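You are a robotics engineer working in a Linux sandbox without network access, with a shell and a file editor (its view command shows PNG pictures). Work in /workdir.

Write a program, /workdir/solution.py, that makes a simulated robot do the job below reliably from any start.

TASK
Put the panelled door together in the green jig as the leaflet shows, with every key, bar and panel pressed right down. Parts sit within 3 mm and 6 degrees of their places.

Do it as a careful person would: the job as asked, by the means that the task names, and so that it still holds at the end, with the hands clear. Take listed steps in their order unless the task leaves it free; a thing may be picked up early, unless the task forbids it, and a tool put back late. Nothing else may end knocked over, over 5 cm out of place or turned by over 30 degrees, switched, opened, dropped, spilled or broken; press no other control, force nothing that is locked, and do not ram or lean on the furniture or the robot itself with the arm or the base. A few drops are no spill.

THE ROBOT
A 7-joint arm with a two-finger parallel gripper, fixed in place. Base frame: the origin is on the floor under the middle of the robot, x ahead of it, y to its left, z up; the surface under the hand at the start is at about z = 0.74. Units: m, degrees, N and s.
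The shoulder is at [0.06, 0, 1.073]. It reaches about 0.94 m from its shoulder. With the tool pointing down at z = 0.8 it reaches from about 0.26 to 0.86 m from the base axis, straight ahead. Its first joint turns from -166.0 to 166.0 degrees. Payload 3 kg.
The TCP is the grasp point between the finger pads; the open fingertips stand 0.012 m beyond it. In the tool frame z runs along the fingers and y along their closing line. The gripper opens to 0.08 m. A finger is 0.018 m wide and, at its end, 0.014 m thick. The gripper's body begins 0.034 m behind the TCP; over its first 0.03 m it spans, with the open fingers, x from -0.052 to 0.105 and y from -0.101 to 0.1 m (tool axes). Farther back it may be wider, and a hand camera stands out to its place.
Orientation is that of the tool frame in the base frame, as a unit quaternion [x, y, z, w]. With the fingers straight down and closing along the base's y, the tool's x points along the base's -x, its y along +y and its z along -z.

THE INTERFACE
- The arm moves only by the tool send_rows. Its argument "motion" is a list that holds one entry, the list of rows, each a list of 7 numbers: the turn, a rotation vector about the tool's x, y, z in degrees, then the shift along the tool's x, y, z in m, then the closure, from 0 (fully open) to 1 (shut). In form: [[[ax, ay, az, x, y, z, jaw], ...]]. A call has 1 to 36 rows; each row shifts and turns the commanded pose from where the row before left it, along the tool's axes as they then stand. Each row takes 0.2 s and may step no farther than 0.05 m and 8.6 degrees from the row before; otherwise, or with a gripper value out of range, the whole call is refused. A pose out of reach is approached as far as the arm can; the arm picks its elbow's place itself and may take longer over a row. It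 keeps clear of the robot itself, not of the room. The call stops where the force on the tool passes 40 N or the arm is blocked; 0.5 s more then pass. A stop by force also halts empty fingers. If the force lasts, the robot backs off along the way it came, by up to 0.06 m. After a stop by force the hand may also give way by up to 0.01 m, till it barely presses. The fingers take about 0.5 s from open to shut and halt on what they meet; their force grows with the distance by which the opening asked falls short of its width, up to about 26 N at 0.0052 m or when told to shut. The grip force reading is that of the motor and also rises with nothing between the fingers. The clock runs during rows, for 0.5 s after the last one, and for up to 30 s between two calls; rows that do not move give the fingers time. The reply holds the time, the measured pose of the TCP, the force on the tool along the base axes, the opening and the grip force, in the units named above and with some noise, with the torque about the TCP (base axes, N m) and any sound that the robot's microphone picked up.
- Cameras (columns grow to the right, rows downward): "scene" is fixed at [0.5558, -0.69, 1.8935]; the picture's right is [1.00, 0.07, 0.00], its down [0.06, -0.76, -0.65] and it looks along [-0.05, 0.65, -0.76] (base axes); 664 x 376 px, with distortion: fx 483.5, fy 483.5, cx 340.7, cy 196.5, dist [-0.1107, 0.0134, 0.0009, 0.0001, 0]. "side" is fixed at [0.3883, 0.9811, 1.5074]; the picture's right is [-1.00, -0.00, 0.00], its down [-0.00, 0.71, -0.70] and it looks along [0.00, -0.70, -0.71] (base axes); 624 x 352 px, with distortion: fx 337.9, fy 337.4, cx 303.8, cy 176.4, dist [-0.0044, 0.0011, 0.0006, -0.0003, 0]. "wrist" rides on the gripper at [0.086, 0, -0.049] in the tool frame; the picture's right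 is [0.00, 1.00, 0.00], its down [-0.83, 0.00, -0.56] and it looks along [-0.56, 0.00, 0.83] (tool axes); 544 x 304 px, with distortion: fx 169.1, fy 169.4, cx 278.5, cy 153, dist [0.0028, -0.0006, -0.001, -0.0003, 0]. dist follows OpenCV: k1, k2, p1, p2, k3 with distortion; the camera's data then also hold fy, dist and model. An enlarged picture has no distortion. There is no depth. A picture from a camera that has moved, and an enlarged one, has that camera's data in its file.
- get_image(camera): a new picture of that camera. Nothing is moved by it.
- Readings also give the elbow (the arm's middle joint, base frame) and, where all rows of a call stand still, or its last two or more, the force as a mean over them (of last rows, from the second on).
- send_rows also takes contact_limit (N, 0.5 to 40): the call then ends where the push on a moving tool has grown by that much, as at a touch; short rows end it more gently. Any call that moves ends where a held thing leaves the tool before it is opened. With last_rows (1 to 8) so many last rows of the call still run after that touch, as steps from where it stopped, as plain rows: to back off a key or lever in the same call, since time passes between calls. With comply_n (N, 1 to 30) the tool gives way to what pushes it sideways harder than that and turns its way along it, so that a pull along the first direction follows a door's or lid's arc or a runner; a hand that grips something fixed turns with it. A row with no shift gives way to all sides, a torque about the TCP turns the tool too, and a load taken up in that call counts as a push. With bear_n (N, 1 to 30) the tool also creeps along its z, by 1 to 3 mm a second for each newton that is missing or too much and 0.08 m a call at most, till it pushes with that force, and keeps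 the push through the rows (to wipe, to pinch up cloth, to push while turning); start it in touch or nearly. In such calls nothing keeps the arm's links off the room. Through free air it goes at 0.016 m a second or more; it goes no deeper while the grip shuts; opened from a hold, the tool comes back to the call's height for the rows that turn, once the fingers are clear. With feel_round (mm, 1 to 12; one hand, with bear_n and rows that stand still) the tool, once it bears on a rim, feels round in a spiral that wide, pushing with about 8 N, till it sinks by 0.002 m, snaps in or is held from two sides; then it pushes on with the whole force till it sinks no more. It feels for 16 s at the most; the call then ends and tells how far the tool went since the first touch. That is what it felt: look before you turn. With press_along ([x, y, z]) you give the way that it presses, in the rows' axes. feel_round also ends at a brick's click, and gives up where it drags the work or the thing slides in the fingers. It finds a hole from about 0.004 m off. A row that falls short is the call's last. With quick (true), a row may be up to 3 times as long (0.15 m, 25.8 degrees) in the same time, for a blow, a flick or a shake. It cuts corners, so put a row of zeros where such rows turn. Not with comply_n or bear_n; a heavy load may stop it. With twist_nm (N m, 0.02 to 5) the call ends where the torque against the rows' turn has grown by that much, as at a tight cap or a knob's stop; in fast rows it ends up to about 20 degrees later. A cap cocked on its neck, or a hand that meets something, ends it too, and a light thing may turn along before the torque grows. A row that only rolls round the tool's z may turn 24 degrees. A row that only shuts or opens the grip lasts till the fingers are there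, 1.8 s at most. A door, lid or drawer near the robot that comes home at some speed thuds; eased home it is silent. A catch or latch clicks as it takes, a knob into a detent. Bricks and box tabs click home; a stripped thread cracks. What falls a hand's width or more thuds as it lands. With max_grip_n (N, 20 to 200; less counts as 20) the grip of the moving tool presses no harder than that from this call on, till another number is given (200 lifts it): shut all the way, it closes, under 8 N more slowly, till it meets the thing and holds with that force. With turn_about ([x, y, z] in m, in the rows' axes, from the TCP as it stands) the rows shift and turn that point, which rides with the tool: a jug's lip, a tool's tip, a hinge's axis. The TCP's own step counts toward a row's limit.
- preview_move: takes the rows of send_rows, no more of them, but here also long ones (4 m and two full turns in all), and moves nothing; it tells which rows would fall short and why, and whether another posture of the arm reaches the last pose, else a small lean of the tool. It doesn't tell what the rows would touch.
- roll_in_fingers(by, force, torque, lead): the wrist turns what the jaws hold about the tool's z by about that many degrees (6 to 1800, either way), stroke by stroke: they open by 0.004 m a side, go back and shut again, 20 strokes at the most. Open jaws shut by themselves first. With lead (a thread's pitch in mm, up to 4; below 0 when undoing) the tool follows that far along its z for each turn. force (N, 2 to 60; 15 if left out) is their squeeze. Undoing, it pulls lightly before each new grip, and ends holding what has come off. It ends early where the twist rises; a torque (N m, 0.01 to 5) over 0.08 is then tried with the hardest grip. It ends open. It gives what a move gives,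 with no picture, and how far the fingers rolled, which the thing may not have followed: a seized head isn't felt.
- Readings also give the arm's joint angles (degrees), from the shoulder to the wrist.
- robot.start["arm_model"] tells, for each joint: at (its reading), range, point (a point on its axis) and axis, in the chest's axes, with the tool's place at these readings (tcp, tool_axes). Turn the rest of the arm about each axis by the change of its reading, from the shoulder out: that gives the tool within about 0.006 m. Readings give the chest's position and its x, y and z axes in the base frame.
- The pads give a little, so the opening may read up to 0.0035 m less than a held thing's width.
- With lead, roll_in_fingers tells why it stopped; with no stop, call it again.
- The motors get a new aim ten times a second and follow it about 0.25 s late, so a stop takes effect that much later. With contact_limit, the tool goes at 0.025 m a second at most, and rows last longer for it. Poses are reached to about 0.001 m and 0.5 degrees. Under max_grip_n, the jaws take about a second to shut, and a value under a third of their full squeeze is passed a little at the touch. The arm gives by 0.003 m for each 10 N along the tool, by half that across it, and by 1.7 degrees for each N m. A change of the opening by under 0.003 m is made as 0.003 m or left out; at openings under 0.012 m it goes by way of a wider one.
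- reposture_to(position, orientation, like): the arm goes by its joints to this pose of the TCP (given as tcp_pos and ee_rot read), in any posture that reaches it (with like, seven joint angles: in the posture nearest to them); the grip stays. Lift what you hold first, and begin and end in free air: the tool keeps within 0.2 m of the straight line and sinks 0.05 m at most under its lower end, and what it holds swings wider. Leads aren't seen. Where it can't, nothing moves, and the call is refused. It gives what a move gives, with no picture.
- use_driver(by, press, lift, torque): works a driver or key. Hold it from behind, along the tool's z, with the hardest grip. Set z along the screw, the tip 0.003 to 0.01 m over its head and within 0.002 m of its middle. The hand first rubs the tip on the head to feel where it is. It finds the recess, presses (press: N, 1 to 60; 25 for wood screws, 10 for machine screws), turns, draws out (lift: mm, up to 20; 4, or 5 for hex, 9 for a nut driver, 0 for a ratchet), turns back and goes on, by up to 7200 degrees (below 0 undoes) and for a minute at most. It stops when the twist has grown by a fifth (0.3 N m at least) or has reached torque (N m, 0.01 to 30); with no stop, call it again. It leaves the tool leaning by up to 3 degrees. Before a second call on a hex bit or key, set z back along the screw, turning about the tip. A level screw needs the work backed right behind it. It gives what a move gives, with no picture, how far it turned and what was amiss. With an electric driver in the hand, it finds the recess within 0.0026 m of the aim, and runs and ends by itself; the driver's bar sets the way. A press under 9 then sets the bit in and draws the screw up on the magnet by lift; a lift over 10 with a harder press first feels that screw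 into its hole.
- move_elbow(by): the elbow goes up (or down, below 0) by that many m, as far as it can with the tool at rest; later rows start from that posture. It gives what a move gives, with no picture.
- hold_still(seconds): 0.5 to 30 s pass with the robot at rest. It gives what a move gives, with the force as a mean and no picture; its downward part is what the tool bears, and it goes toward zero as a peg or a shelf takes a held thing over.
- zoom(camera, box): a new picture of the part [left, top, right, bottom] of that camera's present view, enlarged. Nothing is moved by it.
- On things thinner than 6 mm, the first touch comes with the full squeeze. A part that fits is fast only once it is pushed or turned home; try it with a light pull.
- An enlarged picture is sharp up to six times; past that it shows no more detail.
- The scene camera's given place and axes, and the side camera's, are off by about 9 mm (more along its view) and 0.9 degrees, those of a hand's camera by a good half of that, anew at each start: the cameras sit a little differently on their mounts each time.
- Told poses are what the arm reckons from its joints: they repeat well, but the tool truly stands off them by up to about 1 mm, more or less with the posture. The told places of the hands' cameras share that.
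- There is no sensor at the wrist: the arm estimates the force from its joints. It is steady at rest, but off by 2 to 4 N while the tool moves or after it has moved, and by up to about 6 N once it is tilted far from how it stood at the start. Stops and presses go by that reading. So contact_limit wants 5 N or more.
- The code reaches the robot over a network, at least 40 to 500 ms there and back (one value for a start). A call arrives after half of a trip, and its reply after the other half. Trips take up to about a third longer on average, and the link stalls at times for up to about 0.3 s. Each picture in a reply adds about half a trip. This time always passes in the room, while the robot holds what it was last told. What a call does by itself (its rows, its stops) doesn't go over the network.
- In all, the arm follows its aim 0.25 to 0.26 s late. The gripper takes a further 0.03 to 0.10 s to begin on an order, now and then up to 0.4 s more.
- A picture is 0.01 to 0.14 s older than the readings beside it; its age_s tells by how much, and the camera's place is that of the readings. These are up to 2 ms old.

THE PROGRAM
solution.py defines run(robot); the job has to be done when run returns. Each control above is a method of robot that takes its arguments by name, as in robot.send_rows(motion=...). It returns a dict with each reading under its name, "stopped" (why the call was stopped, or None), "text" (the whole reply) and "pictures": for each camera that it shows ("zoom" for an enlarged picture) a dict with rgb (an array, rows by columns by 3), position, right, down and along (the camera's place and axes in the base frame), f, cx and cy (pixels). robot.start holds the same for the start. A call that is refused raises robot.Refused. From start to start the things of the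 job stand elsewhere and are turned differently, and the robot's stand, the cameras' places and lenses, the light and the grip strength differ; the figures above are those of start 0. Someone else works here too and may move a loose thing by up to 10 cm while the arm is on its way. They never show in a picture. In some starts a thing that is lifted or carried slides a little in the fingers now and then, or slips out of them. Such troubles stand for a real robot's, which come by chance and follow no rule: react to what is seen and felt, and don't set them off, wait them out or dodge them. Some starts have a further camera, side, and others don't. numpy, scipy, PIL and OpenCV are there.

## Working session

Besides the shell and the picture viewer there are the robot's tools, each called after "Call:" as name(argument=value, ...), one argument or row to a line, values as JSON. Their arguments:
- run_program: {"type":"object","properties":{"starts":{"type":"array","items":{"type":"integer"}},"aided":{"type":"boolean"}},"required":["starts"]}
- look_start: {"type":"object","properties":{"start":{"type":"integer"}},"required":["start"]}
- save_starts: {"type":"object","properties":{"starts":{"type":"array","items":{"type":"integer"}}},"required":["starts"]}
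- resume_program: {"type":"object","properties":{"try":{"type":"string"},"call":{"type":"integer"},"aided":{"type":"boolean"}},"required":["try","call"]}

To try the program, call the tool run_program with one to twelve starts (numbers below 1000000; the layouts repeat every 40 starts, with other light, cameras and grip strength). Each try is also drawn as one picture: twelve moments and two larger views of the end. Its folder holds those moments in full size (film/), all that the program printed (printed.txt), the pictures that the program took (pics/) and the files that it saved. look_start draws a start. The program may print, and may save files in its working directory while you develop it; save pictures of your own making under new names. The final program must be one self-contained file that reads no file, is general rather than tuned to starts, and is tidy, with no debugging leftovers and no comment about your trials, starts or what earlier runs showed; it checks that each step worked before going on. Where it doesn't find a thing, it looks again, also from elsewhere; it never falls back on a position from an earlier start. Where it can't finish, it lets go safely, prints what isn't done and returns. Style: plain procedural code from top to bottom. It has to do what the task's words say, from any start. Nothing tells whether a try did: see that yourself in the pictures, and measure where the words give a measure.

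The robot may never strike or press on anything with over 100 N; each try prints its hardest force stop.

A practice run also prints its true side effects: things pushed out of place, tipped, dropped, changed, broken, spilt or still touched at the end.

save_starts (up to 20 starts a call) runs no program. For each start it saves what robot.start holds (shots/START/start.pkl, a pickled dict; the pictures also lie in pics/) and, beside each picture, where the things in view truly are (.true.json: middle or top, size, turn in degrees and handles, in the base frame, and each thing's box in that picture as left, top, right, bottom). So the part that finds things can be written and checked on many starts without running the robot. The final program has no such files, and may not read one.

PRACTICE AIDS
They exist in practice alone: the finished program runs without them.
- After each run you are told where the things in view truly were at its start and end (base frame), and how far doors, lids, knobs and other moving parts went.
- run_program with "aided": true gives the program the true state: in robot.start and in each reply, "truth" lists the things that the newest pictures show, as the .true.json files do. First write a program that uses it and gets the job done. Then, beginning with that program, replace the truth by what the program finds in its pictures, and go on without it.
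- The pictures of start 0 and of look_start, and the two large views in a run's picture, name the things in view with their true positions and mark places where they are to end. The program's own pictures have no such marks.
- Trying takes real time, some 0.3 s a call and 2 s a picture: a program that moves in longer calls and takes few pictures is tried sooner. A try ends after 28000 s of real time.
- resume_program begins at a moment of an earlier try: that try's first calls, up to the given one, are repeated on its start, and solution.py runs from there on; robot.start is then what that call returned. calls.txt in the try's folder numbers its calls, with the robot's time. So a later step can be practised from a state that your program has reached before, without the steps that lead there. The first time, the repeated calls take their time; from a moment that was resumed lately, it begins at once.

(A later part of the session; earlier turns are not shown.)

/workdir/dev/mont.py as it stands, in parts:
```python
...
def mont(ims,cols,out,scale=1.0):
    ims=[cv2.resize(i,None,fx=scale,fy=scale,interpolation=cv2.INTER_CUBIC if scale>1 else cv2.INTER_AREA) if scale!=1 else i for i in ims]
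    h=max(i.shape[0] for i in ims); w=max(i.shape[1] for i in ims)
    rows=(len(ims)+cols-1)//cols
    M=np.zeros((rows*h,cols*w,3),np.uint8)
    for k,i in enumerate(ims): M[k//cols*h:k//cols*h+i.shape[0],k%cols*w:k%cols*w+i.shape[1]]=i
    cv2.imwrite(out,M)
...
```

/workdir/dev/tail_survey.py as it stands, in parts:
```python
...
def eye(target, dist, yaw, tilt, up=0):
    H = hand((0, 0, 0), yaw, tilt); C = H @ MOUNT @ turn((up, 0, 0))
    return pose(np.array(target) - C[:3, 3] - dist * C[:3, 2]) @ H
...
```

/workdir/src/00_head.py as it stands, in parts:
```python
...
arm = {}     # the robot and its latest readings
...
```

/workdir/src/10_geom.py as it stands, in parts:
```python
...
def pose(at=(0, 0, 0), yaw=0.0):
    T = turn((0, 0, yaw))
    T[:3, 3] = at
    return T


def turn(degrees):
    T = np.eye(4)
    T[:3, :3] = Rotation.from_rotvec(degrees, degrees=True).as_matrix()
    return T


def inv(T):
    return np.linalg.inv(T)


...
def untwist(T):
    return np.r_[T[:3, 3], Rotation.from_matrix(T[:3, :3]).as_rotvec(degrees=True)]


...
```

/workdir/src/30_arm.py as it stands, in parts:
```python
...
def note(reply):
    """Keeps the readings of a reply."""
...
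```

```bash
cd /workdir; cat dev/meas.py dev/ba.py dev/mont.py
```

```text
import sys,pickle,cv2,numpy as np,time
from scipy.spatial.transform import Rotation
from scipy.spatial import cKDTree
np.set_printoptions(suppress=True,linewidth=200,precision=2)
exec(open('/workdir/src/10_geom.py').read())
def member(L,notches):
    h=L/2
    P=[prism([(-h,-20),(h,-20),(h-40,20),(-h+40,20)],0,5),prism([(-h,-20),(h,-20),(h-36,16),(-h+36,16)],5,18)]
    for x in notches: P=cut(P,block(x-6.5,x+6.5,8.5,30,5,30))
    for s in (1,-1):
        c=np.array([s*(h-18.5),-1.5]); n=np.array([-s,-1.])/2**.5; t=np.array([s,-1.])/2**.5*s
        o=[tuple(c+n*a+t*b) for a,b in ((-2,4.0),(12.5,7.6),(12.5,-7.6),(-2,-4.0))]
        ar=sum(o[i][0]*o[(i+1)%4][1]-o[i][1]*o[(i+1)%4][0] for i in range(4))
        P=cut(P,prism(o if ar>0 else o[::-1],5,30))
    return P
def keyp():
    P=[]
    for s in (1,-1):
        p=prism([(0,-4*s),(12*s,-7*s),(12*s,7*s),(0,4*s)],0,25,1.2)
        P.append(p[:-1])
    return P
def jigp():
    P=[block(-160,160,-123,123,-12,0)]
    for sx in (1,-1):
        for sy in (1,-1):
            P+=[block(sx*95.5,sx*157.5,sy*104.5,sy*120.5,0,8.5,1.5),block(sx*141.5,sx*157.5,sy*58.5,sy*120.5,0,8.5,1.5),block(sx*70.5,sx*100.5,sy*33.5,sy*63.5,0,4.5,1.5)]
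    return P
M={'stile':member(282,(-37,37)),'rail':member(208,(0,)),'key':keyp(),'jig':jigp(),
 'middle':cut(cut([block(-112,112,-6,6,5,18,0.6),block(-100.5,100.5,-10,10,0,5)],block(30.5,43.5,-9,9,11.5,30)),block(-30.5,-43.5,-9,9,11.5,30)),
 'cross':cut([block(-75,75,-6,6,0,13,0.6)],block(-6.5,6.5,-9,9,-5,6.5)),
 'panel':[block(-30.5,30.5,-30.5,30.5,0,8,13.5,4),block(-17,17,-17,17,8,20,2)]}
t=time.time()
M={k:solid(v,1.0 if k in('key',) else 1.5) for k,v in M.items()}
print(time.time()-t,{k:(m['planes'].shape,len(m['points'])) for k,m in M.items()})
def mkview(p):
    T=np.eye(4); T[:3,:3]=Rotation.from_matrix(np.array([p['right'],p['down'],p['along']]).T).as_matrix(); T[:3,3]=np.array(p['position'])*1000
    return dict(img=p['rgb'].astype(np.float32),T=T,f=p['f'],c=np.array([p['cx'],p['cy']]),tag=p.get('tag'))
def proj(v,C,P):
    q=apply(inv(C),P); return q[:,:2]/np.maximum(q[:,2:],1)*v['f']+v['c']
def draw(v,C,bodies,sc=2):
    im=cv2.resize(np.ascontiguousarray(v['img'].astype(np.uint8)[...,::-1]),None,fx=sc,fy=sc,interpolation=cv2.INTER_CUBIC)
    for m,T in bodies:
        P=apply(T,m['points']); uv=proj(v,C,P); ok=(uv>0).all(1)&(uv<[544,307]).all(1); P=P[ok]; uv=uv[ok]
        uv=uv[~hidden(P,C[:3,3],bodies)]
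        for u in ((uv+.5)*sc-.5): cv2.circle(im,(int(round(u[0]*16)),int(round(u[1]*16))),12,(255,0,255),-1,cv2.LINE_AA,4)
    return np.ascontiguousarray(im[::-1,::-1])
B=[('jig',pose((467,-90,752),-90)),('stile',pose((436,342,748),3)),('stile',pose((439,274,748),3)),('rail',pose((485,208,748),3)),('rail',pose((489,140,748),3)),
 ('cross',pose((419,-350,748),5)),('cross',pose((423,-390,748),5)),('middle',pose((435,-305,748),5)),
 ('key',pose((304,192,748),-97)),('key',pose((307,136,748),-89)),('key',pose((349,195,748),-81))]+[('panel',pose((x,y,748),-85)) for x,y in ((333,-507),(483,-493),(408,-500),(567,-411),(557,-486),(317,-436))]
if __name__=='__main__':
    sys.path.insert(0,'dev'); from mont import mont
    P=pickle.load(open('runs/008_start32/pics.pkl','rb')); V=[mkview(p) for p in P]
    mont([draw(V[k],V[k]['T'],[(M[n],T) for n,T in B],1.5) for k in (2,4,12,43)],2,'/tmp/a.png')
exec(open('/workdir/dev/meas.py').read().split("if __name__")[0])
import scipy.sparse as sp, scipy.sparse.linalg as spl
sys.path.insert(0,'dev'); from mont import mont
def faces(m):
    allp=np.unique(m['planes'].reshape(-1,4).round(5)+0.0,axis=0); ids={}; out=[]
    for P,D in zip(m['points'],m['ways']):
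        c=allp[(np.abs(allp[:,:3]@P+allp[:,3])<0.01)&(np.abs(allp[:,:3]@D)<1e-3)]; f=[]
        for pl in c:
            n=pl[:3]; u=np.cross(n,D)
            for s in(1,-1):
                a=inside(m,np.array([P+s*u*0.2-n*0.01,P+s*u*0.2+n*0.01]))
                if a[0] and not a[1]: f.append(tuple(pl.round(3)+0.0))
        f=list(dict.fromkeys(f))
        if len(f)!=2 or np.linalg.norm(np.cross(f[0][:3],f[1][:3]))<0.05: out.append((-1,-1,np.zeros(3),np.zeros(3))); continue
        A=np.linalg.inv(np.array([f[0][:3],f[1][:3],D]))
        out.append((ids.setdefault(f[0],len(ids)),ids.setdefault(f[1],len(ids)),A[:,0],A[:,1]))
    m['ids']=ids; m['fi']=np.array([o[:2] for o in out]); m['fv']=np.array([o[2:] for o in out]); m['off']=np.zeros(len(ids))
for m in M.values(): faces(m)
def fingers(v,C):
    return []
def match(v,C,m,T,bodies,reach,minsep):
    loc=m['points']+(m['fv']*m['off'][m['fi']][...,None]).sum(1)
    P=apply(T,loc); uv=proj(v,C,P); q=apply(inv(C),P)
    ok=(uv>reach+3).all(1)&(uv<np.array([544,307])-reach-4).all(1)&(q[:,2]>50)&(q[:,2]<420)&(m['fi'][:,0]>=0)
    ray=q[:,:2]/q[:,2:]; ok&=~((ray[:,1]>0.30)&(np.abs(ray[:,0])>0.28))
    i=np.flatnonzero(ok)
    if len(i)<10: return None
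    i=i[~hidden(apply(T,m['points'][i]),C[:3,3],bodies)]
    if len(i)<10: return None
    P,uv,q=P[i],uv[i],q[i]; t=unit(proj(v,C,P+0.1*m['ways'][i]@T[:3,:3].T)-uv); n=t[:,::-1]*[-1,1]
    d=uv[None]-uv[:,None]; dn=np.abs((d*n[:,None]).sum(-1)); dt=np.abs((d*t[:,None]).sum(-1))
    step=1.5*v['f']/q[:,2]
    sep=np.where((dt<np.maximum(step[:,None]*0.6,1.5))&(dn>0.3),dn,99).min(1)
    s=np.arange(-reach-1,reach+2)
    prof=0
    for a in(-1.5,0,1.5):
        xy=(uv[:,None]+a*t[:,None]+s[None,:,None]*n[:,None]).astype(np.float32)
        prof=prof+cv2.remap(v['img'],xy[...,0],xy[...,1],cv2.INTER_CUBIC)/3
    g=np.linalg.norm(prof[:,2:]-prof[:,:-2],axis=-1)/2; s=s[1:-1]
    pk=(g[:,1:-1]>=g[:,2:])&(g[:,1:-1]>g[:,:-2])
    sc=pk*np.minimum(g[:,1:-1],25)*np.exp(-0.5*(s[1:-1]/(reach*0.5))**2)
    k=sc.argmax(1)+1; r=np.arange(len(k)); a,b,c=g[r,k-1],g[r,k],g[r,k+1]
    d=s[k]+0.5*(a-c)/np.minimum(a-2*b+c,-1e-6)
    w=np.clip((b-2.5)/10,0,1)*(sc.max(1)>0)*(sep>minsep)*np.minimum(step/3,1)
    gq=np.c_[n,-(n*q[:,:2]).sum(1)/q[:,2]]*(v['f']/q[:,2:])
    k=w>0
    return i[k],P[k],q[k],gq[k],d[k],w[k],n[k]
def ba(V,B,X,iters,shape=False,viewsig=(0.3,0.05),prior=None,use=None):
    names=list(M); offs=np.cumsum([0]+[len(M[n]['off']) for n in names])
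    nb=len(B); o_b=10; o_v=o_b+6*nb; o_s=o_v+6*len(V); N=o_s+offs[-1]
    for reach,minsep in iters:
        H=np.zeros((N,N)); b=np.zeros(N); bodies=[(M[n],T) for n,T in B]; rs=[]
        for vi,v in enumerate(V):
            v.setdefault('e',np.zeros(6)); v.setdefault('f0',v['f']); v.setdefault('c0',v['c'].copy())
            v['f']=v['f0']*(1+X['k'][0]); v['c']=v['c0']+X['k'][1:3]
            C=v['T']@twist(v['e'])@X['X']; v['C']=C
            rc=int(max(3,round(reach*v['f']/200)))
            for bi,(n,T) in enumerate(B):
                if use and n not in use: continue
                m=M[n]; r=match(v,C,m,T,bodies,rc,minsep)
                if r is None or len(r[0])<5: continue
                i,P,q,gq,d,w,nn=r
                w=w/(1+(d/max(0.5,rc/5))**2)**2*0.3
                gw=gq@C[:3,:3].T; rad=np.pi/180
                Jc=-np.c_[gq,np.cross(q,gq)*rad]; Jo=np.c_[gw,np.cross(P-T[:3,3],gw)*rad]
                Jk=np.c_[(nn*q[:,:2]/q[:,2:]).sum(1)*v['f0'],nn,0*d]
                Js=np.zeros((len(i),len(m['off']))); gl=gw@T[:3,:3]
                for a in(0,1): Js[np.arange(len(i)),m['fi'][i,a]]+=(gl*m['fv'][i,a]).sum(1)
                J=np.c_[Jc,Jk,Jo,Jc,Js]; k=names.index(n)
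                idx=np.r_[0:10,o_b+6*bi:o_b+6*bi+6,o_v+6*vi:o_v+6*vi+6,o_s+offs[k]:o_s+offs[k+1]]
                H[np.ix_(idx,idx)]+=J.T@(J*w[:,None]); b[idx]+=J.T@(w*d); rs.append(np.abs(d))
        info=np.diag(H).copy()
        sig=np.r_[[5]*3,[1]*3,[1e-6]*4,np.tile([5,5,.3,.02,.02,3],nb),np.tile([viewsig[0]]*3+[viewsig[1]]*3,len(V)),[0.5 if shape else 1e-4]*offs[-1]]
        x0=np.zeros(N); x0[o_v:o_s]=np.concatenate([v['e'] for v in V]); x0[o_s:]=np.concatenate([M[n]['off'] for n in names])
        for bi,(n,T) in enumerate(B):
            if n!='jig': x0[o_b+6*bi+2]=T[2,3]-748
            else: sig[o_b+6*bi+2]=3
            x0[o_b+6*bi+3:o_b+6*bi+5]=np.degrees([-T[1,2],T[0,2]])
        for k,n in enumerate(names):
            for pl,j in M[n]['ids'].items():
                if pl[3]==0 and abs(pl[2])==1: sig[o_s+offs[k]+j]=1e-3
        dx=np.linalg.solve(H+np.diag(sig**-2.),b-x0*sig**-2.)
        X['X']=X['X']@twist(dx[:6]); X['k']=X['k']+dx[6:10]
        for bi,(n,T) in enumerate(B):
            e=dx[o_b+6*bi:o_b+6*bi+6]; T[:3,3]+=e[:3]; T[:3,:3]=turn(e[3:])[:3,:3]@T[:3,:3]
        for vi,v in enumerate(V): v['e']=v['e']+dx[o_v+6*vi:o_v+6*vi+6]
        for k,n in enumerate(names): M[n]['off']+=dx[o_s+offs[k]:o_s+offs[k+1]]; M[n]['info']=info[o_s+offs[k]:o_s+offs[k+1]]
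        print(reach,'med',np.median(np.concatenate(rs)).round(3),'X',untwist(X['X']),'k',X['k']*[100,1,1,1],'view sd',np.std([v['e'] for v in V],0))
def ortho(v,C,T,xr,yr,z,res):
    xs,ys=np.meshgrid(np.arange(*xr,res),np.arange(*yr,res)); uv=proj(v,C,apply(T,np.c_[xs.ravel(),ys.ravel(),np.full(xs.size,z)])).reshape(*xs.shape,2).astype(np.float32)
    return cv2.remap(v['img'],uv[...,0],uv[...,1],cv2.INTER_CUBIC).clip(0,255).astype(np.uint8)[...,::-1]
if __name__=='__main__':
    P=pickle.load(open('runs/008_start32/pics.pkl','rb')); V=[mkview(p) for p in P]
    X={'X':np.eye(4),'k':np.zeros(4)}
    ba(V,B,X,[(6,0)]*4+[(4,0)]*3,viewsig=(0.01,0.01),use=[n for n in M if n!='jig'])
    ba(V,B,X,[(3,0)]*3+[(1.5,2)]*3,use=[n for n in M if n!='jig'])
    for n,T in B: print(n,T[:3,3],yaw_of(T))
    pickle.dump((X,B,[v['e'] for v in V]),open('dev/ba1.pkl','wb'))
    bodies=[(M[n],T) for n,T in B]
    mont([ortho(V[k],V[k]['C'],pose((450,-90,0),-90),(-180,180),(-140,140),750,0.5) for k in (2,5)]+[draw(V[k],V[k]['C'],bodies,1.3) for k in (12,36)],2,'/tmp/a.png')
import sys,pickle,cv2,numpy as np
def mont(ims,cols,out,scale=1.0):
    ims=[cv2.resize(i,None,fx=scale,fy=scale,interpolation=cv2.INTER_CUBIC if scale>1 else cv2.INTER_AREA) if scale!=1 else i for i in ims]
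    h=max(i.shape[0] for i in ims); w=max(i.shape[1] for i in ims)
    rows=(len(ims)+cols-1)//cols
    M=np.zeros((rows*h,cols*w,3),np.uint8)
    for k,i in enumerate(ims): M[k//cols*h:k//cols*h+i.shape[0],k%cols*w:k%cols*w+i.shape[1]]=i
    cv2.imwrite(out,M)
if __name__=='__main__':
    P=pickle.load(open(sys.argv[1],'rb')); idx=eval(sys.argv[2]); cols=int(sys.argv[3]); sc=float(sys.argv[4]) if len(sys.argv)>4 else 1
    ims=[]
    for k in idx:
        im=np.ascontiguousarray(P[k]['rgb'][::-1,::-1,::-1]); cv2.putText(im,'%d %s'%(k,P[k]['tag']),(4,14),0,0.45,(0,255,255),1); ims.append(im)
    mont(ims,cols,'/tmp/a.png',sc)
```

```bash
cd /workdir; export OMP_NUM_THREADS=1; ls runs; cat > /tmp/v.py <<'E'
import sys,pickle,cv2,numpy as np
sys.path.insert(0,'dev'); from mont import mont
ims=[]
for s in eval(sys.argv[1]):
    J,L=pickle.load(open(f'runs/009_start{s}/log.pkl','rb'))
    for k,v in enumerate(L):
        if v['tag'] in sys.argv[2].split(','):
            im=np.ascontiguousarray(v['rgb'][::-1,::-1,::-1]); cv2.putText(im,'%d %d %s'%(s,k,v['tag']),(4,14),0,0.45,(0,255,255),1); ims.append(im)
mont(ims,int(sys.argv[3]),'/tmp/a.png',float(sys.argv[4]))
E
python /tmp/v.py "[0]" jig0,jig,side 3 1
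```

```text
002_start1
004_start1
005_start32
006_start32
007_start32
008_start32
009_start0
009_start1
009_start11
009_start12
009_start15
009_start17
009_start18
009_start21
009_start26
009_start31
009_start35
009_start6
```

View /tmp/a.png

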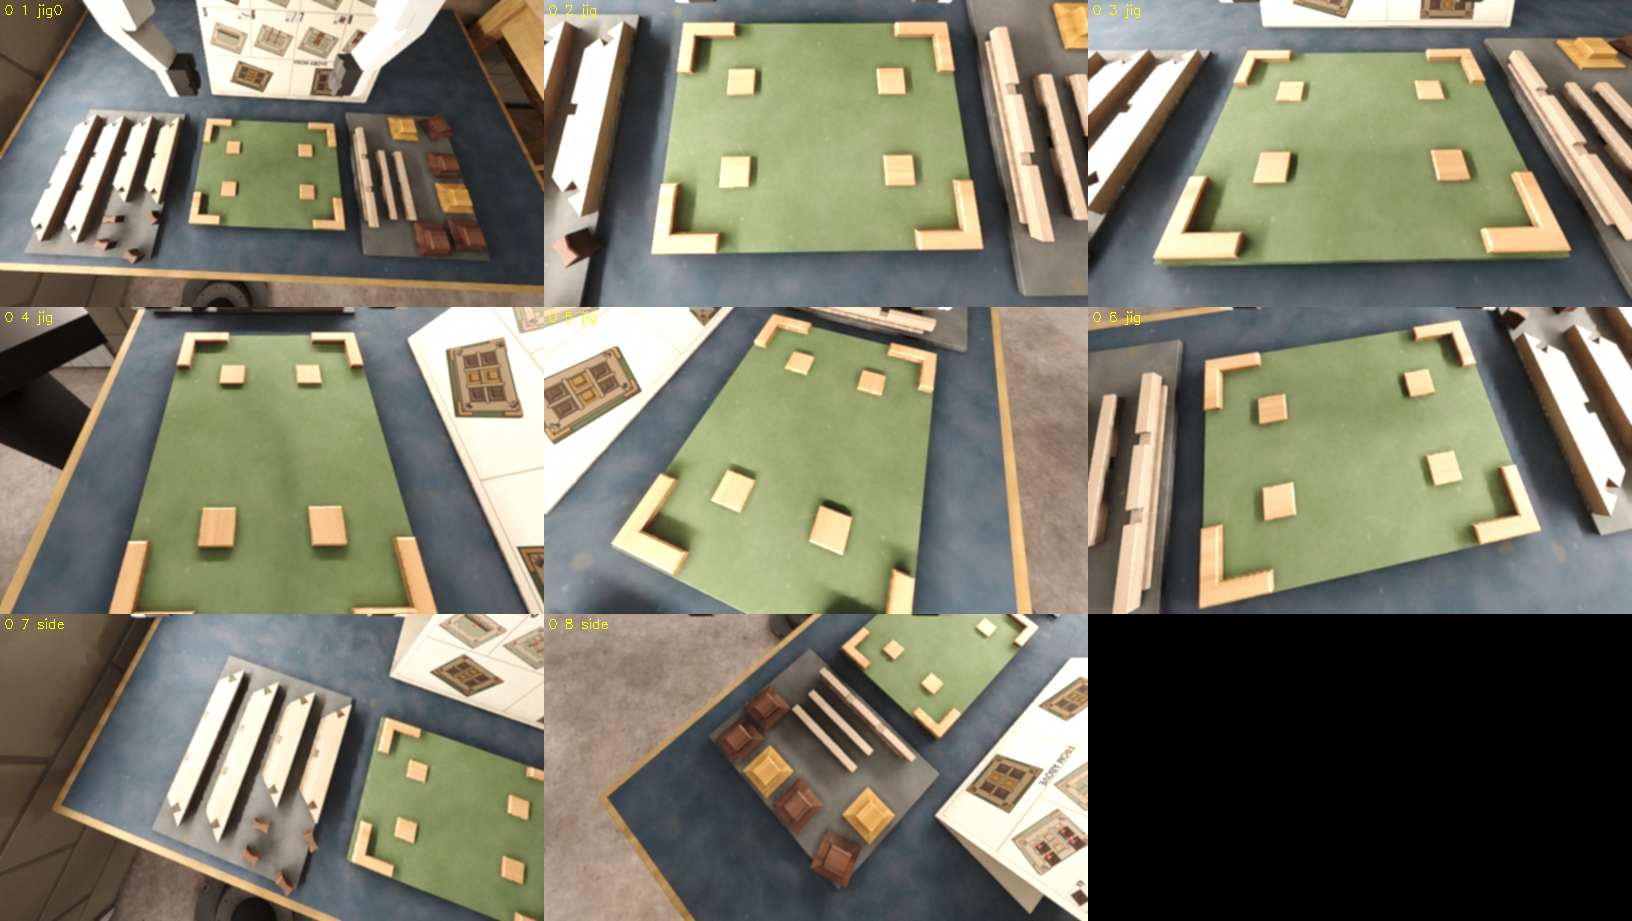

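```bash
cd /workdir; export OMP_NUM_THREADS=1; python /tmp/v.py "[1,6,11,12,15,17]" side 3 1; cp /tmp/a.png /tmp/b.png;  python /tmp/v.py "[18,21,26,31,35]" side 3 1
```

```text
(no output)
```

View /tmp/b.png

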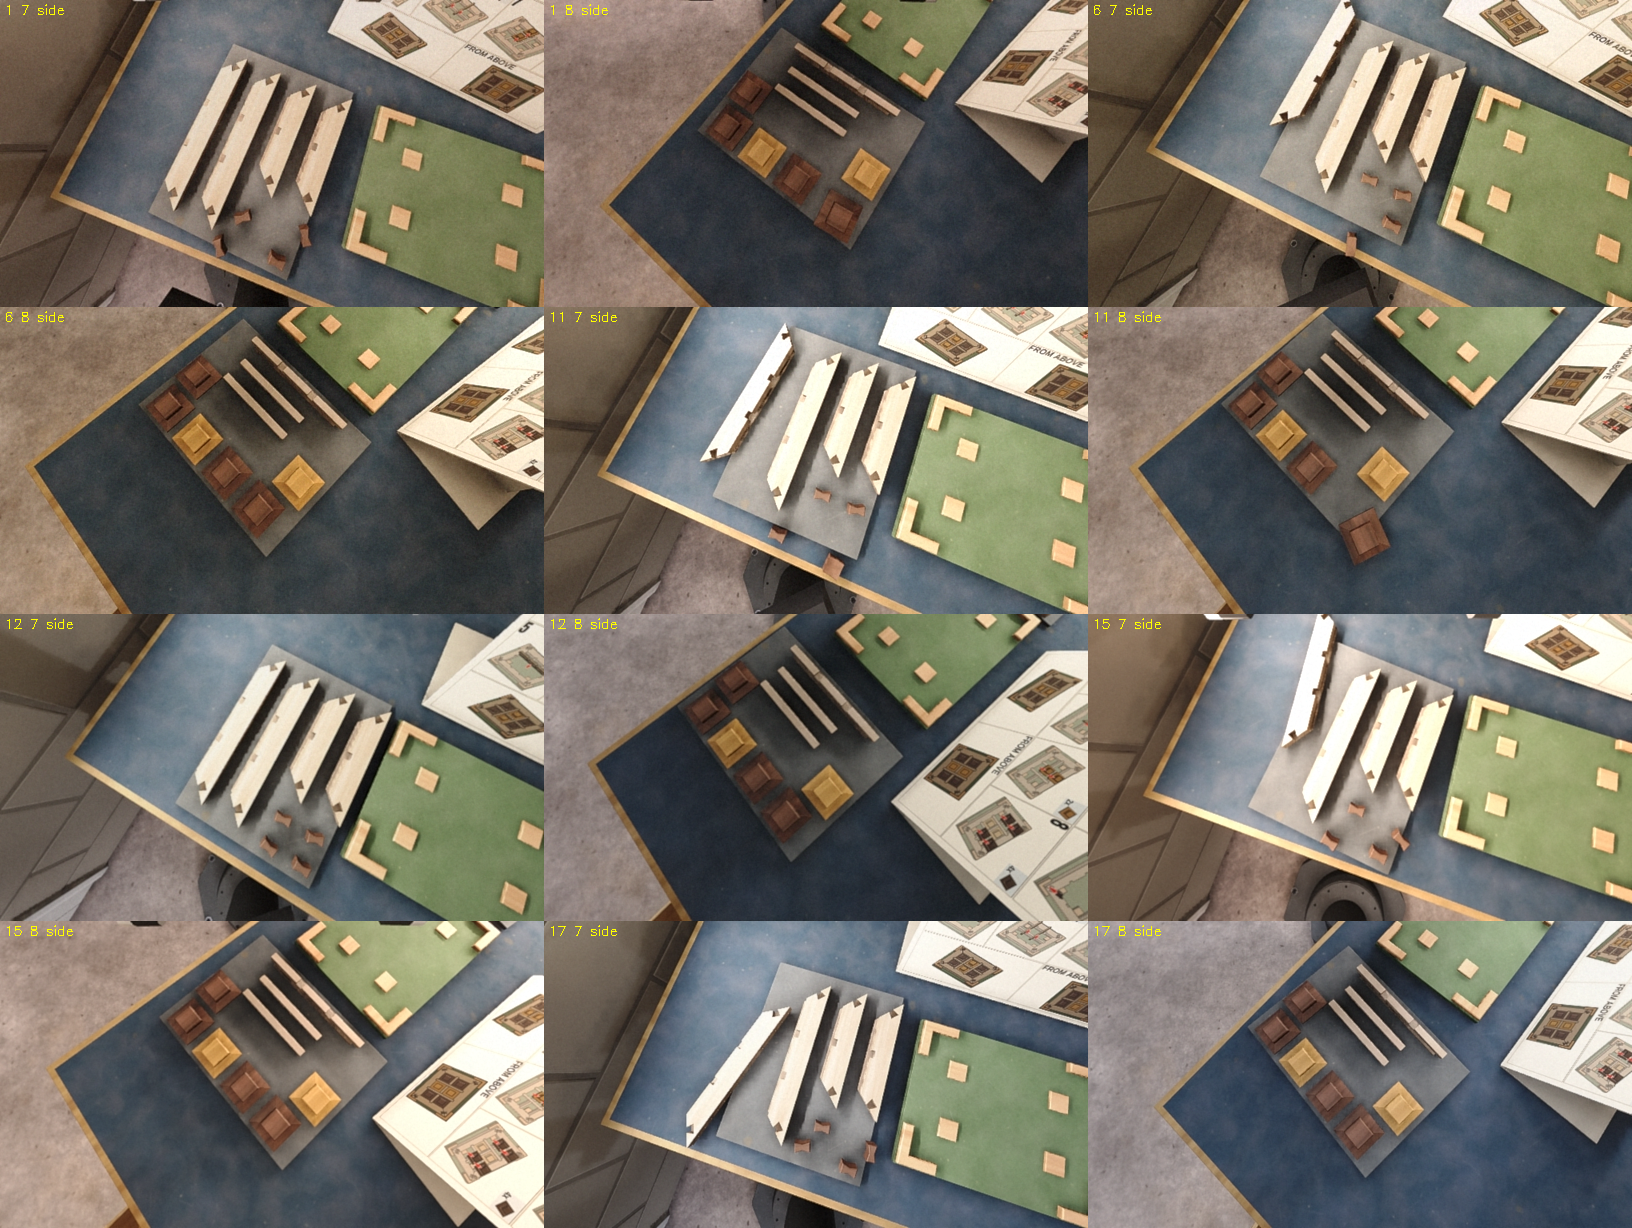

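View /tmp/a.png

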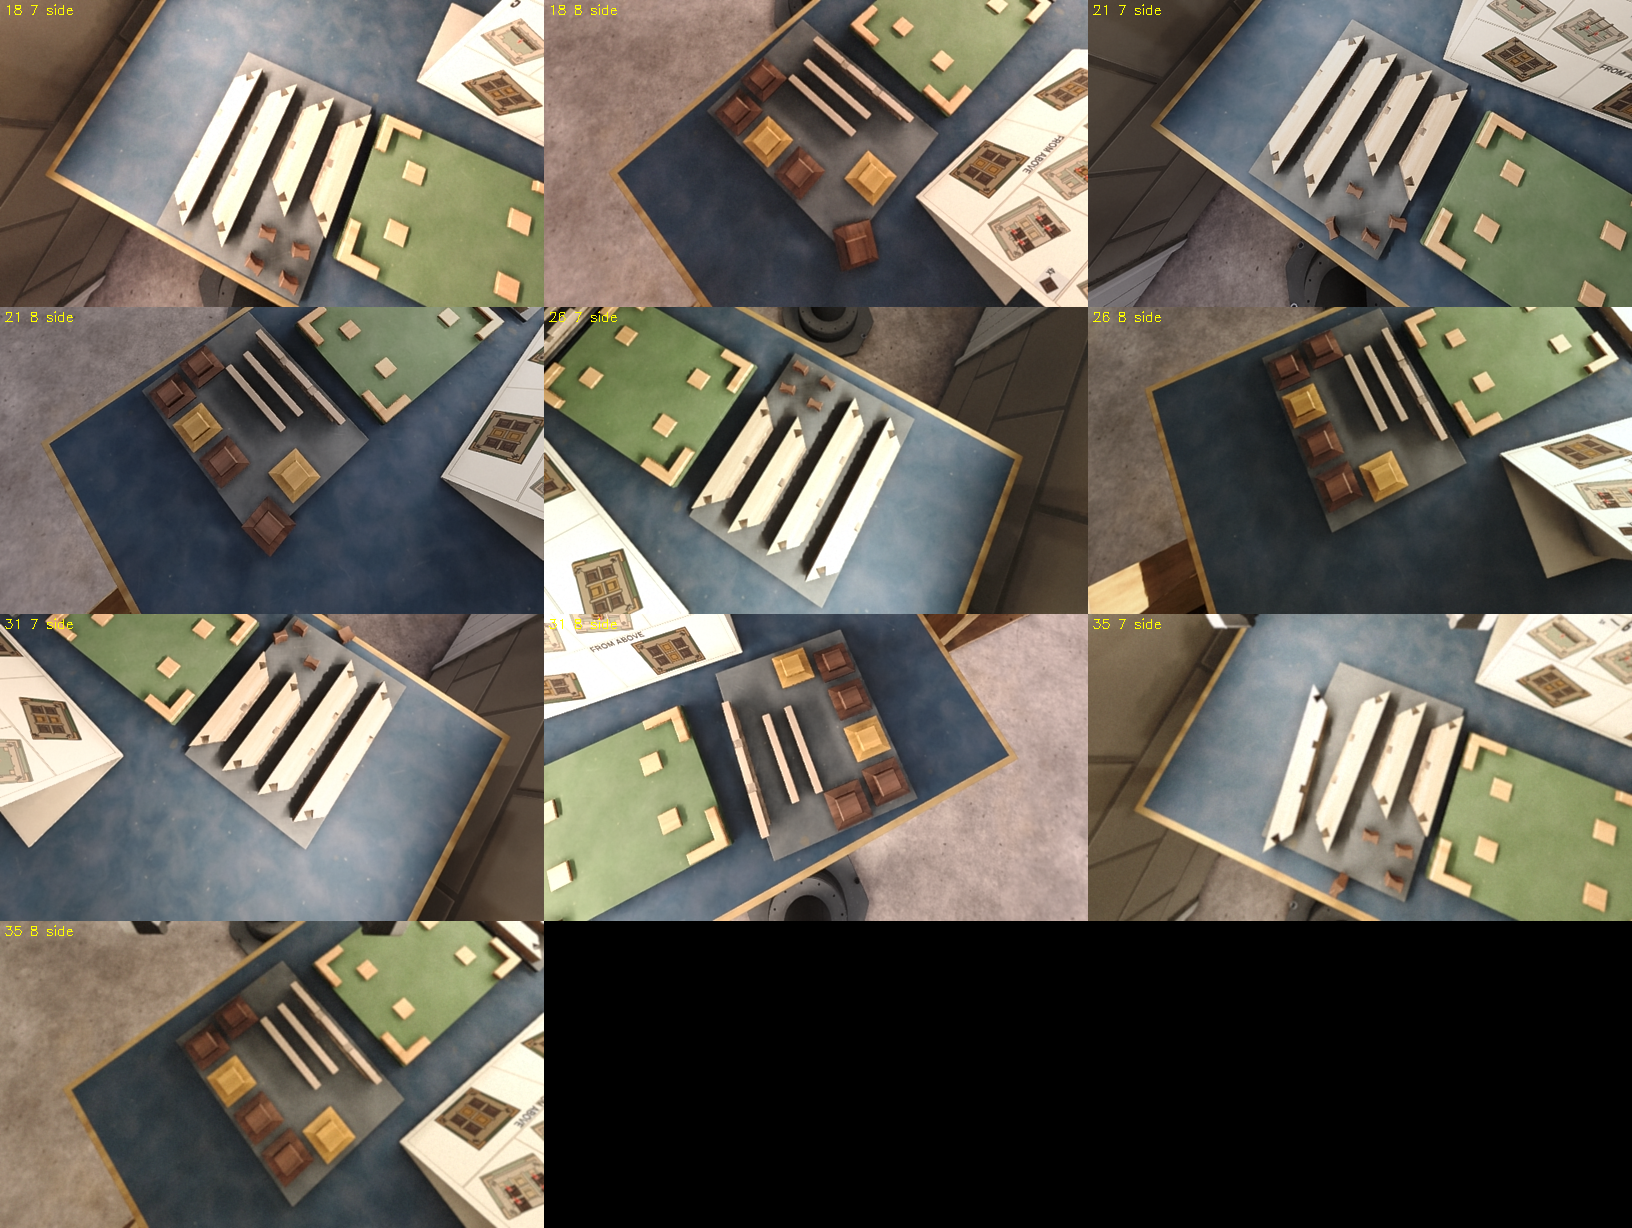

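```bash
cd /workdir; export OMP_NUM_THREADS=1; cat > /tmp/v2.py <<'E'
import pickle,glob
for f in sorted(glob.glob('src/*.py')): exec(open(f).read())
np.set_printoptions(suppress=True,linewidth=200,precision=2)
MOUNT = pose((86, 0, -49)) @ turn((0, -34.25, 0)) @ turn((0, 0, 90))
for s in [0,1,6,11,12,15,17,18,21,26,31,35]:
    J,L=pickle.load(open(f'runs/009_start{s}/log.pkl','rb'))
    A=[];b=[];Ar=[];br=[]
    for v in L[2:]:
        t=v['told']@inv(MOUNT); R=v['tool'][:3,:3]
        A.append(np.c_[np.eye(3),R]); b.append(t[:3,3]-v['tool'][:3,3]); br.append(Rotation.from_matrix(t[:3,:3]@R.T).as_rotvec(degrees=True))
    A=np.vstack(A); b=np.concatenate(b); br=np.concatenate(br)
    x=np.linalg.lstsq(A,b,rcond=None)[0]; y=np.linalg.lstsq(A,br,rcond=None)[0]
    print(s,x,(A@x-b).std().round(2),y,(A@y-br).std().round(3), len(L))
E
python /tmp/v2.py; sed -n 1,12p runs/009_start0/calls.txt | cut -c1-400; ls runs/009_start0 runs/009_start0/pics | head -40
```

```text
0 [-0.85  0.17  0.31  0.02  0.1   0.2 ] 0.13 [-0.03  0.06 -0.13  0.03  0.06 -0.14] 0.036 9
1 [ 0.4  -1.26  1.02 -0.18 -0.08  0.55] 0.15 [-0.06  0.09 -0.12  0.01  0.05 -0.02] 0.043 9
6 [-0.72  0.06  0.37 -0.06 -0.1   0.06] 0.12 [ 0.01 -0.    0.19 -0.03  0.03  0.19] 0.035 9
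11 [ 0.96  0.19  0.16 -0.05 -0.09  0.06] 0.15 [-0.1  -0.01 -0.13  0.04  0.04 -0.11] 0.033 9
12 [ 0.68  0.74  0.45 -0.01 -0.03  0.12] 0.14 [ 0.08 -0.05 -0.02  0.02  0.04 -0.01] 0.028 9
15 [ 0.59 -0.88  0.09 -0.03 -0.08 -0.11] 0.12 [ 0.    0.03 -0.04  0.01  0.01 -0.04] 0.044 9
17 [ 0.17  0.76  0.02 -3.14 -0.05  4.82] 0.14 [ 0.05 -0.02 -0.08  0.    0.05 -0.01] 0.033 9
18 [ 0.54  0.68  0.8  -0.1   0.08  0.64] 0.16 [-0.04 -0.02  0.13 -0.02  0.03 -0.  ] 0.034 9
21 [-0.37 -0.55  0.28 -0.01  0.    0.16] 0.18 [ 0.09 -0.11 -0.18  0.02  0.05 -0.18] 0.036 9
26 [-0.6  -0.25 -0.    0.11  0.14 -0.16] 0.11 [-0.02 -0.09  0.16 -0.02  0.05  0.14] 0.038 9
31 [ 0.54  0.93  0.68  0.05 -0.16  0.36] 0.14 [ 0.02  0.05 -0.09  0.02  0.03  0.03] 0.049 9
35 [-0.47  0.85  0.8  -0.08 -0.01  0.44] 0.13 [ 0.   -0.05 -0.14  0.02  0.02 -0.11] 0.031 9
1 0.1 s zoom
2 3.4 s reposture_to
3 3.5 s zoom
4 5.2 s reposture_to
5 6.3 s hold_still
6 6.4 s zoom
7 8.6 s reposture_to
8 9.7 s hold_still
9 9.9 s zoom
10 12.8 s reposture_to
11 13.9 s hold_still
12 14.1 s zoom
runs/009_start0:
calls.txt
film
film.png
log.pkl
pics
printed.txt
solution.py

runs/009_start0/pics:
000_scene.json
000_scene.png
000_side.json
000_side.png
000_wrist.json
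000_wrist.png
001_zoom.json
001_zoom.png
003_zoom.json
003_zoom.png
007_zoom.json
007_zoom.png
010_zoom.json
010_zoom.png
014_zoom.json
014_zoom.png
018_zoom.json
018_zoom.png
022_zoom.json
022_zoom.png
026_zoom.json
026_zoom.png
030_zoom.json
030_zoom.png
```

```bash
cd /workdir; export OMP_NUM_THREADS=1; cat > /tmp/v3.py <<'E'
import pickle,glob
for f in sorted(glob.glob('src/*.py')): exec(open(f).read())
np.set_printoptions(suppress=True,linewidth=200,precision=2)
MOUNT = pose((86, 0, -49)) @ turn((0, -34.25, 0)) @ turn((0, 0, 90))
for s in range(40):
    st=pickle.load(open(f'shots/{s}/start.pkl','rb')); p=st['pictures']['wrist']
    T = np.eye(4); T[:3, :3] = Rotation.from_matrix(np.array([p['right'], p['down'], p['along']]).T).as_matrix(); T[:3, 3] = np.array(p['position']) * 1000
    note(st); M=inv(arm['tool'])@T
    print(s,M[:3,3],untwist(inv(MOUNT)@M)[3:],p['rgb'].shape,round(p['f']),round(p['cx']),round(p['cy']), arm['tool'][:3,3].round(), list(st['pictures']))
print({k:(v if k!='rgb' else 0) for k,v in p.items()})
E
python /tmp/v3.py
```

```text
0 [ 86.9   0.4 -49.2] [ 0.13 -0.02 -0.03] (304, 544, 3) 169 278 153 [ 160.  374. 1074.] ['scene', 'wrist', 'side']
1 [ 85.3   -1.17 -49.2 ] [ 0.1  -0.09 -0.05] (304, 544, 3) 169 278 153 [ 248. -466. 1026.] ['scene', 'wrist', 'side']
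2 [ 86.1   -1.13 -49.4 ] [ 0.03 -0.02 -0.03] (304, 544, 3) 169 278 153 [ 405.    5. 1021.] ['scene', 'wrist', 'side']
3 [ 86.     1.07 -49.2 ] [0.03 0.08 0.03] (304, 544, 3) 169 278 153 [ 188.  394. 1077.] ['scene', 'wrist', 'side']
4 [ 86.7   -1.1  -49.23] [-0.01  0.09  0.03] (304, 544, 3) 169 278 153 [ 378.  -14. 1070.] ['scene', 'wrist', 'side']
5 [ 85.7   -1.03 -49.3 ] [ 0.04  0.02 -0.04] (304, 544, 3) 169 278 153 [ 364.  321. 1065.] ['scene', 'wrist', 'side']
6 [ 86.7  -0.1 -49.3] [ 0.01 -0.01  0.07] (304, 544, 3) 169 278 153 [ 468.  126. 1020.] ['scene', 'wrist', 'side']
7 [ 86.7   1.2 -49.5] [ 0.06 -0.08  0.04] (304, 544, 3) 169 278 153 [ 321. -364.  994.] ['scene', 'wrist', 'side']
8 [ 86.3    0.93 -48.63] [ 0.03 -0.07  0.05] (304, 544, 3) 169 278 153 [ 458.  279. 1030.] ['scene', 'wrist', 'side']
9 [ 87.1  -0.4 -49.4] [ 0.04 -0.03 -0.08] (304, 544, 3) 169 278 153 [408. 298. 995.] ['scene', 'wrist', 'side']
10 [ 85.2    0.51 -49.17] [0.07 0.01 0.12] (304, 544, 3) 169 278 153 [ 394.  284. 1056.] ['scene', 'wrist', 'side']
11 [ 85.    0.2 -49.3] [-0.02 -0.12 -0.03] (304, 544, 3) 169 278 153 [ 469.  -54. 1050.] ['scene', 'wrist', 'side']
12 [ 85.4    0.6  -49.17] [0.02 0.03 0.08] (304, 544, 3) 169 278 153 [ 436. -114. 1061.] ['scene', 'wrist', 'side']
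13 [ 87.2   -0.55 -49.47] [ 0.04 -0.01  0.04] (304, 544, 3) 169 278 153 [ 371.  312. 1056.] ['scene', 'wrist', 'side']
14 [ 86.8    0.43 -49.4 ] [ 0.04  0.08 -0.01] (304, 544, 3) 169 278 153 [ 395. -200. 1014.] ['scene', 'wrist', 'side']
15 [ 85.5  -0.9 -49.3] [ 0.07 -0.01  0.03] (304, 544, 3) 169 278 153 [ 238.  410. 1004.] ['scene', 'wrist', 'side']
16 [ 86.6    0.87 -49.17] [ 0.12 -0.02 -0.07] (304, 544, 3) 169 278 153 [ 422.  162. 1057.] ['scene', 'wrist', 'side']
17 [ 82.5    0.83 -44.3 ] [0.06 0.09 0.04] (304, 544, 3) 169 278 153 [ 468.  110. 1016.] ['scene', 'wrist', 'side']
18 [ 85.5    0.87 -49.2 ] [ 0.03  0.02 -0.09] (304, 544, 3) 169 278 153 [ 478.  200. 1002.] ['scene', 'wrist', 'side']
19 [ 86.4   0.5 -49. ] [ 0.07  0.01 -0.04] (304, 544, 3) 169 278 153 [ 418.  247. 1068.] ['scene', 'wrist', 'side']
20 [ 86.7   0.9 -49. ] [ 0.06 -0.05  0.03] (304, 544, 3) 169 278 153 [ 455. -169. 1001.] ['scene', 'wrist', 'side']
21 [ 86.5   -0.8  -49.45] [-0.01  0.08  0.1 ] (304, 544, 3) 169 278 153 [ 477.  174. 1010.] ['scene', 'wrist', 'side']
22 [ 86.3    0.2  -49.27] [0.08 0.03 0.  ] (304, 544, 3) 169 278 153 [ 471.  115. 1038.] ['scene', 'wrist', 'side']
23 [ 85.7   -1.17 -49.2 ] [0.02 0.07 0.02] (304, 544, 3) 169 278 153 [ 477.   90. 1037.] ['scene', 'wrist', 'side']
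24 [ 87.1   0.6 -49.2] [-0.04 -0.01  0.02] (304, 544, 3) 169 278 153 [ 247.  398. 1081.] ['scene', 'wrist', 'side']
25 [ 86.4  -0.9 -48.9] [ 0.05 -0.08 -0.09] (304, 544, 3) 169 278 153 [ 236.  308. 1035.] ['scene', 'wrist', 'side']
26 [ 86.7   -0.23 -49.2 ] [-0.04 -0.01  0.04] (304, 544, 3) 169 278 153 [118. 392. 988.] ['scene', 'wrist', 'side']
27 [ 85.1  -0.4 -49.4] [ 0.08 -0.05 -0.08] (304, 544, 3) 169 278 153 [ 230.  344. 1070.] ['scene', 'wrist', 'side']
28 [ 86.6   -1.03 -49.1 ] [0.07 0.06 0.04] (304, 544, 3) 169 278 153 [395. 325. 998.] ['scene', 'wrist', 'side']
29 [ 86.6   -0.65 -49.3 ] [ 0.06 -0.06  0.08] (304, 544, 3) 169 278 153 [ 448.  164. 1068.] ['scene', 'wrist', 'side']
30 [ 86.8   -0.33 -49.2 ] [-0.    0.01  0.  ] (304, 544, 3) 169 278 153 [275. 359. 995.] ['scene', 'wrist', 'side']
31 [ 85.1    0.97 -49.  ] [0.06 0.   0.17] (304, 544, 3) 169 278 153 [279. 333. 985.] ['scene', 'wrist', 'side']
32 [ 85.1    0.93 -49.2 ] [-0.02  0.03  0.1 ] (304, 544, 3) 169 278 153 [ 299. -357.  989.] ['scene', 'wrist', 'side']
33 [ 86.6  -0.6 -49. ] [ 0.   -0.04  0.01] (304, 544, 3) 169 278 153 [ 344.  442. 1052.] ['scene', 'wrist', 'side']
34 [ 86.5   -0.87 -48.63] [ 0.01  0.17 -0.02] (304, 544, 3) 169 278 153 [ 304. -289. 1087.] ['scene', 'wrist', 'side']
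35 [ 86.6   0.8 -49.1] [-0.05 -0.01  0.  ] (304, 544, 3) 169 278 153 [ 377.  306. 1058.] ['scene', 'wrist', 'side']
36 [ 85.5    0.9  -49.47] [ 0.09  0.05 -0.08] (304, 544, 3) 169 278 153 [ 362. -323. 1052.] ['scene', 'wrist', 'side']
37 [ 86.4  -0.9 -49.2] [ 0.15 -0.05 -0.05] (304, 544, 3) 169 278 153 [161. 412. 997.] ['scene', 'wrist', 'side']
38 [ 85.     0.17 -49.3 ] [0.06 0.11 0.1 ] (304, 544, 3) 169 278 153 [ 234.  463. 1068.] ['scene', 'wrist', 'side']
39 [ 86.5   -0.93 -49.3 ] [-0.03  0.01  0.16] (304, 544, 3) 169 278 153 [ 187.  332. 1058.] ['scene', 'wrist', 'side']
{'position': array([0.1 , 0.33, 1.11]), 'right': array([ 0.,  1., -0.]), 'down': array([0.83, 0.  , 0.56]), 'along': array([ 0.56, -0.  , -0.83]), 'f': 169.1, 'cx': 278.5, 'cy': 153.0, 'fy': 169.4, 'dist': array([ 0., -0., -0., -0.,  0.]), 'model': 'radial', 'age_s': 0.039, 'rgb': 0}
```

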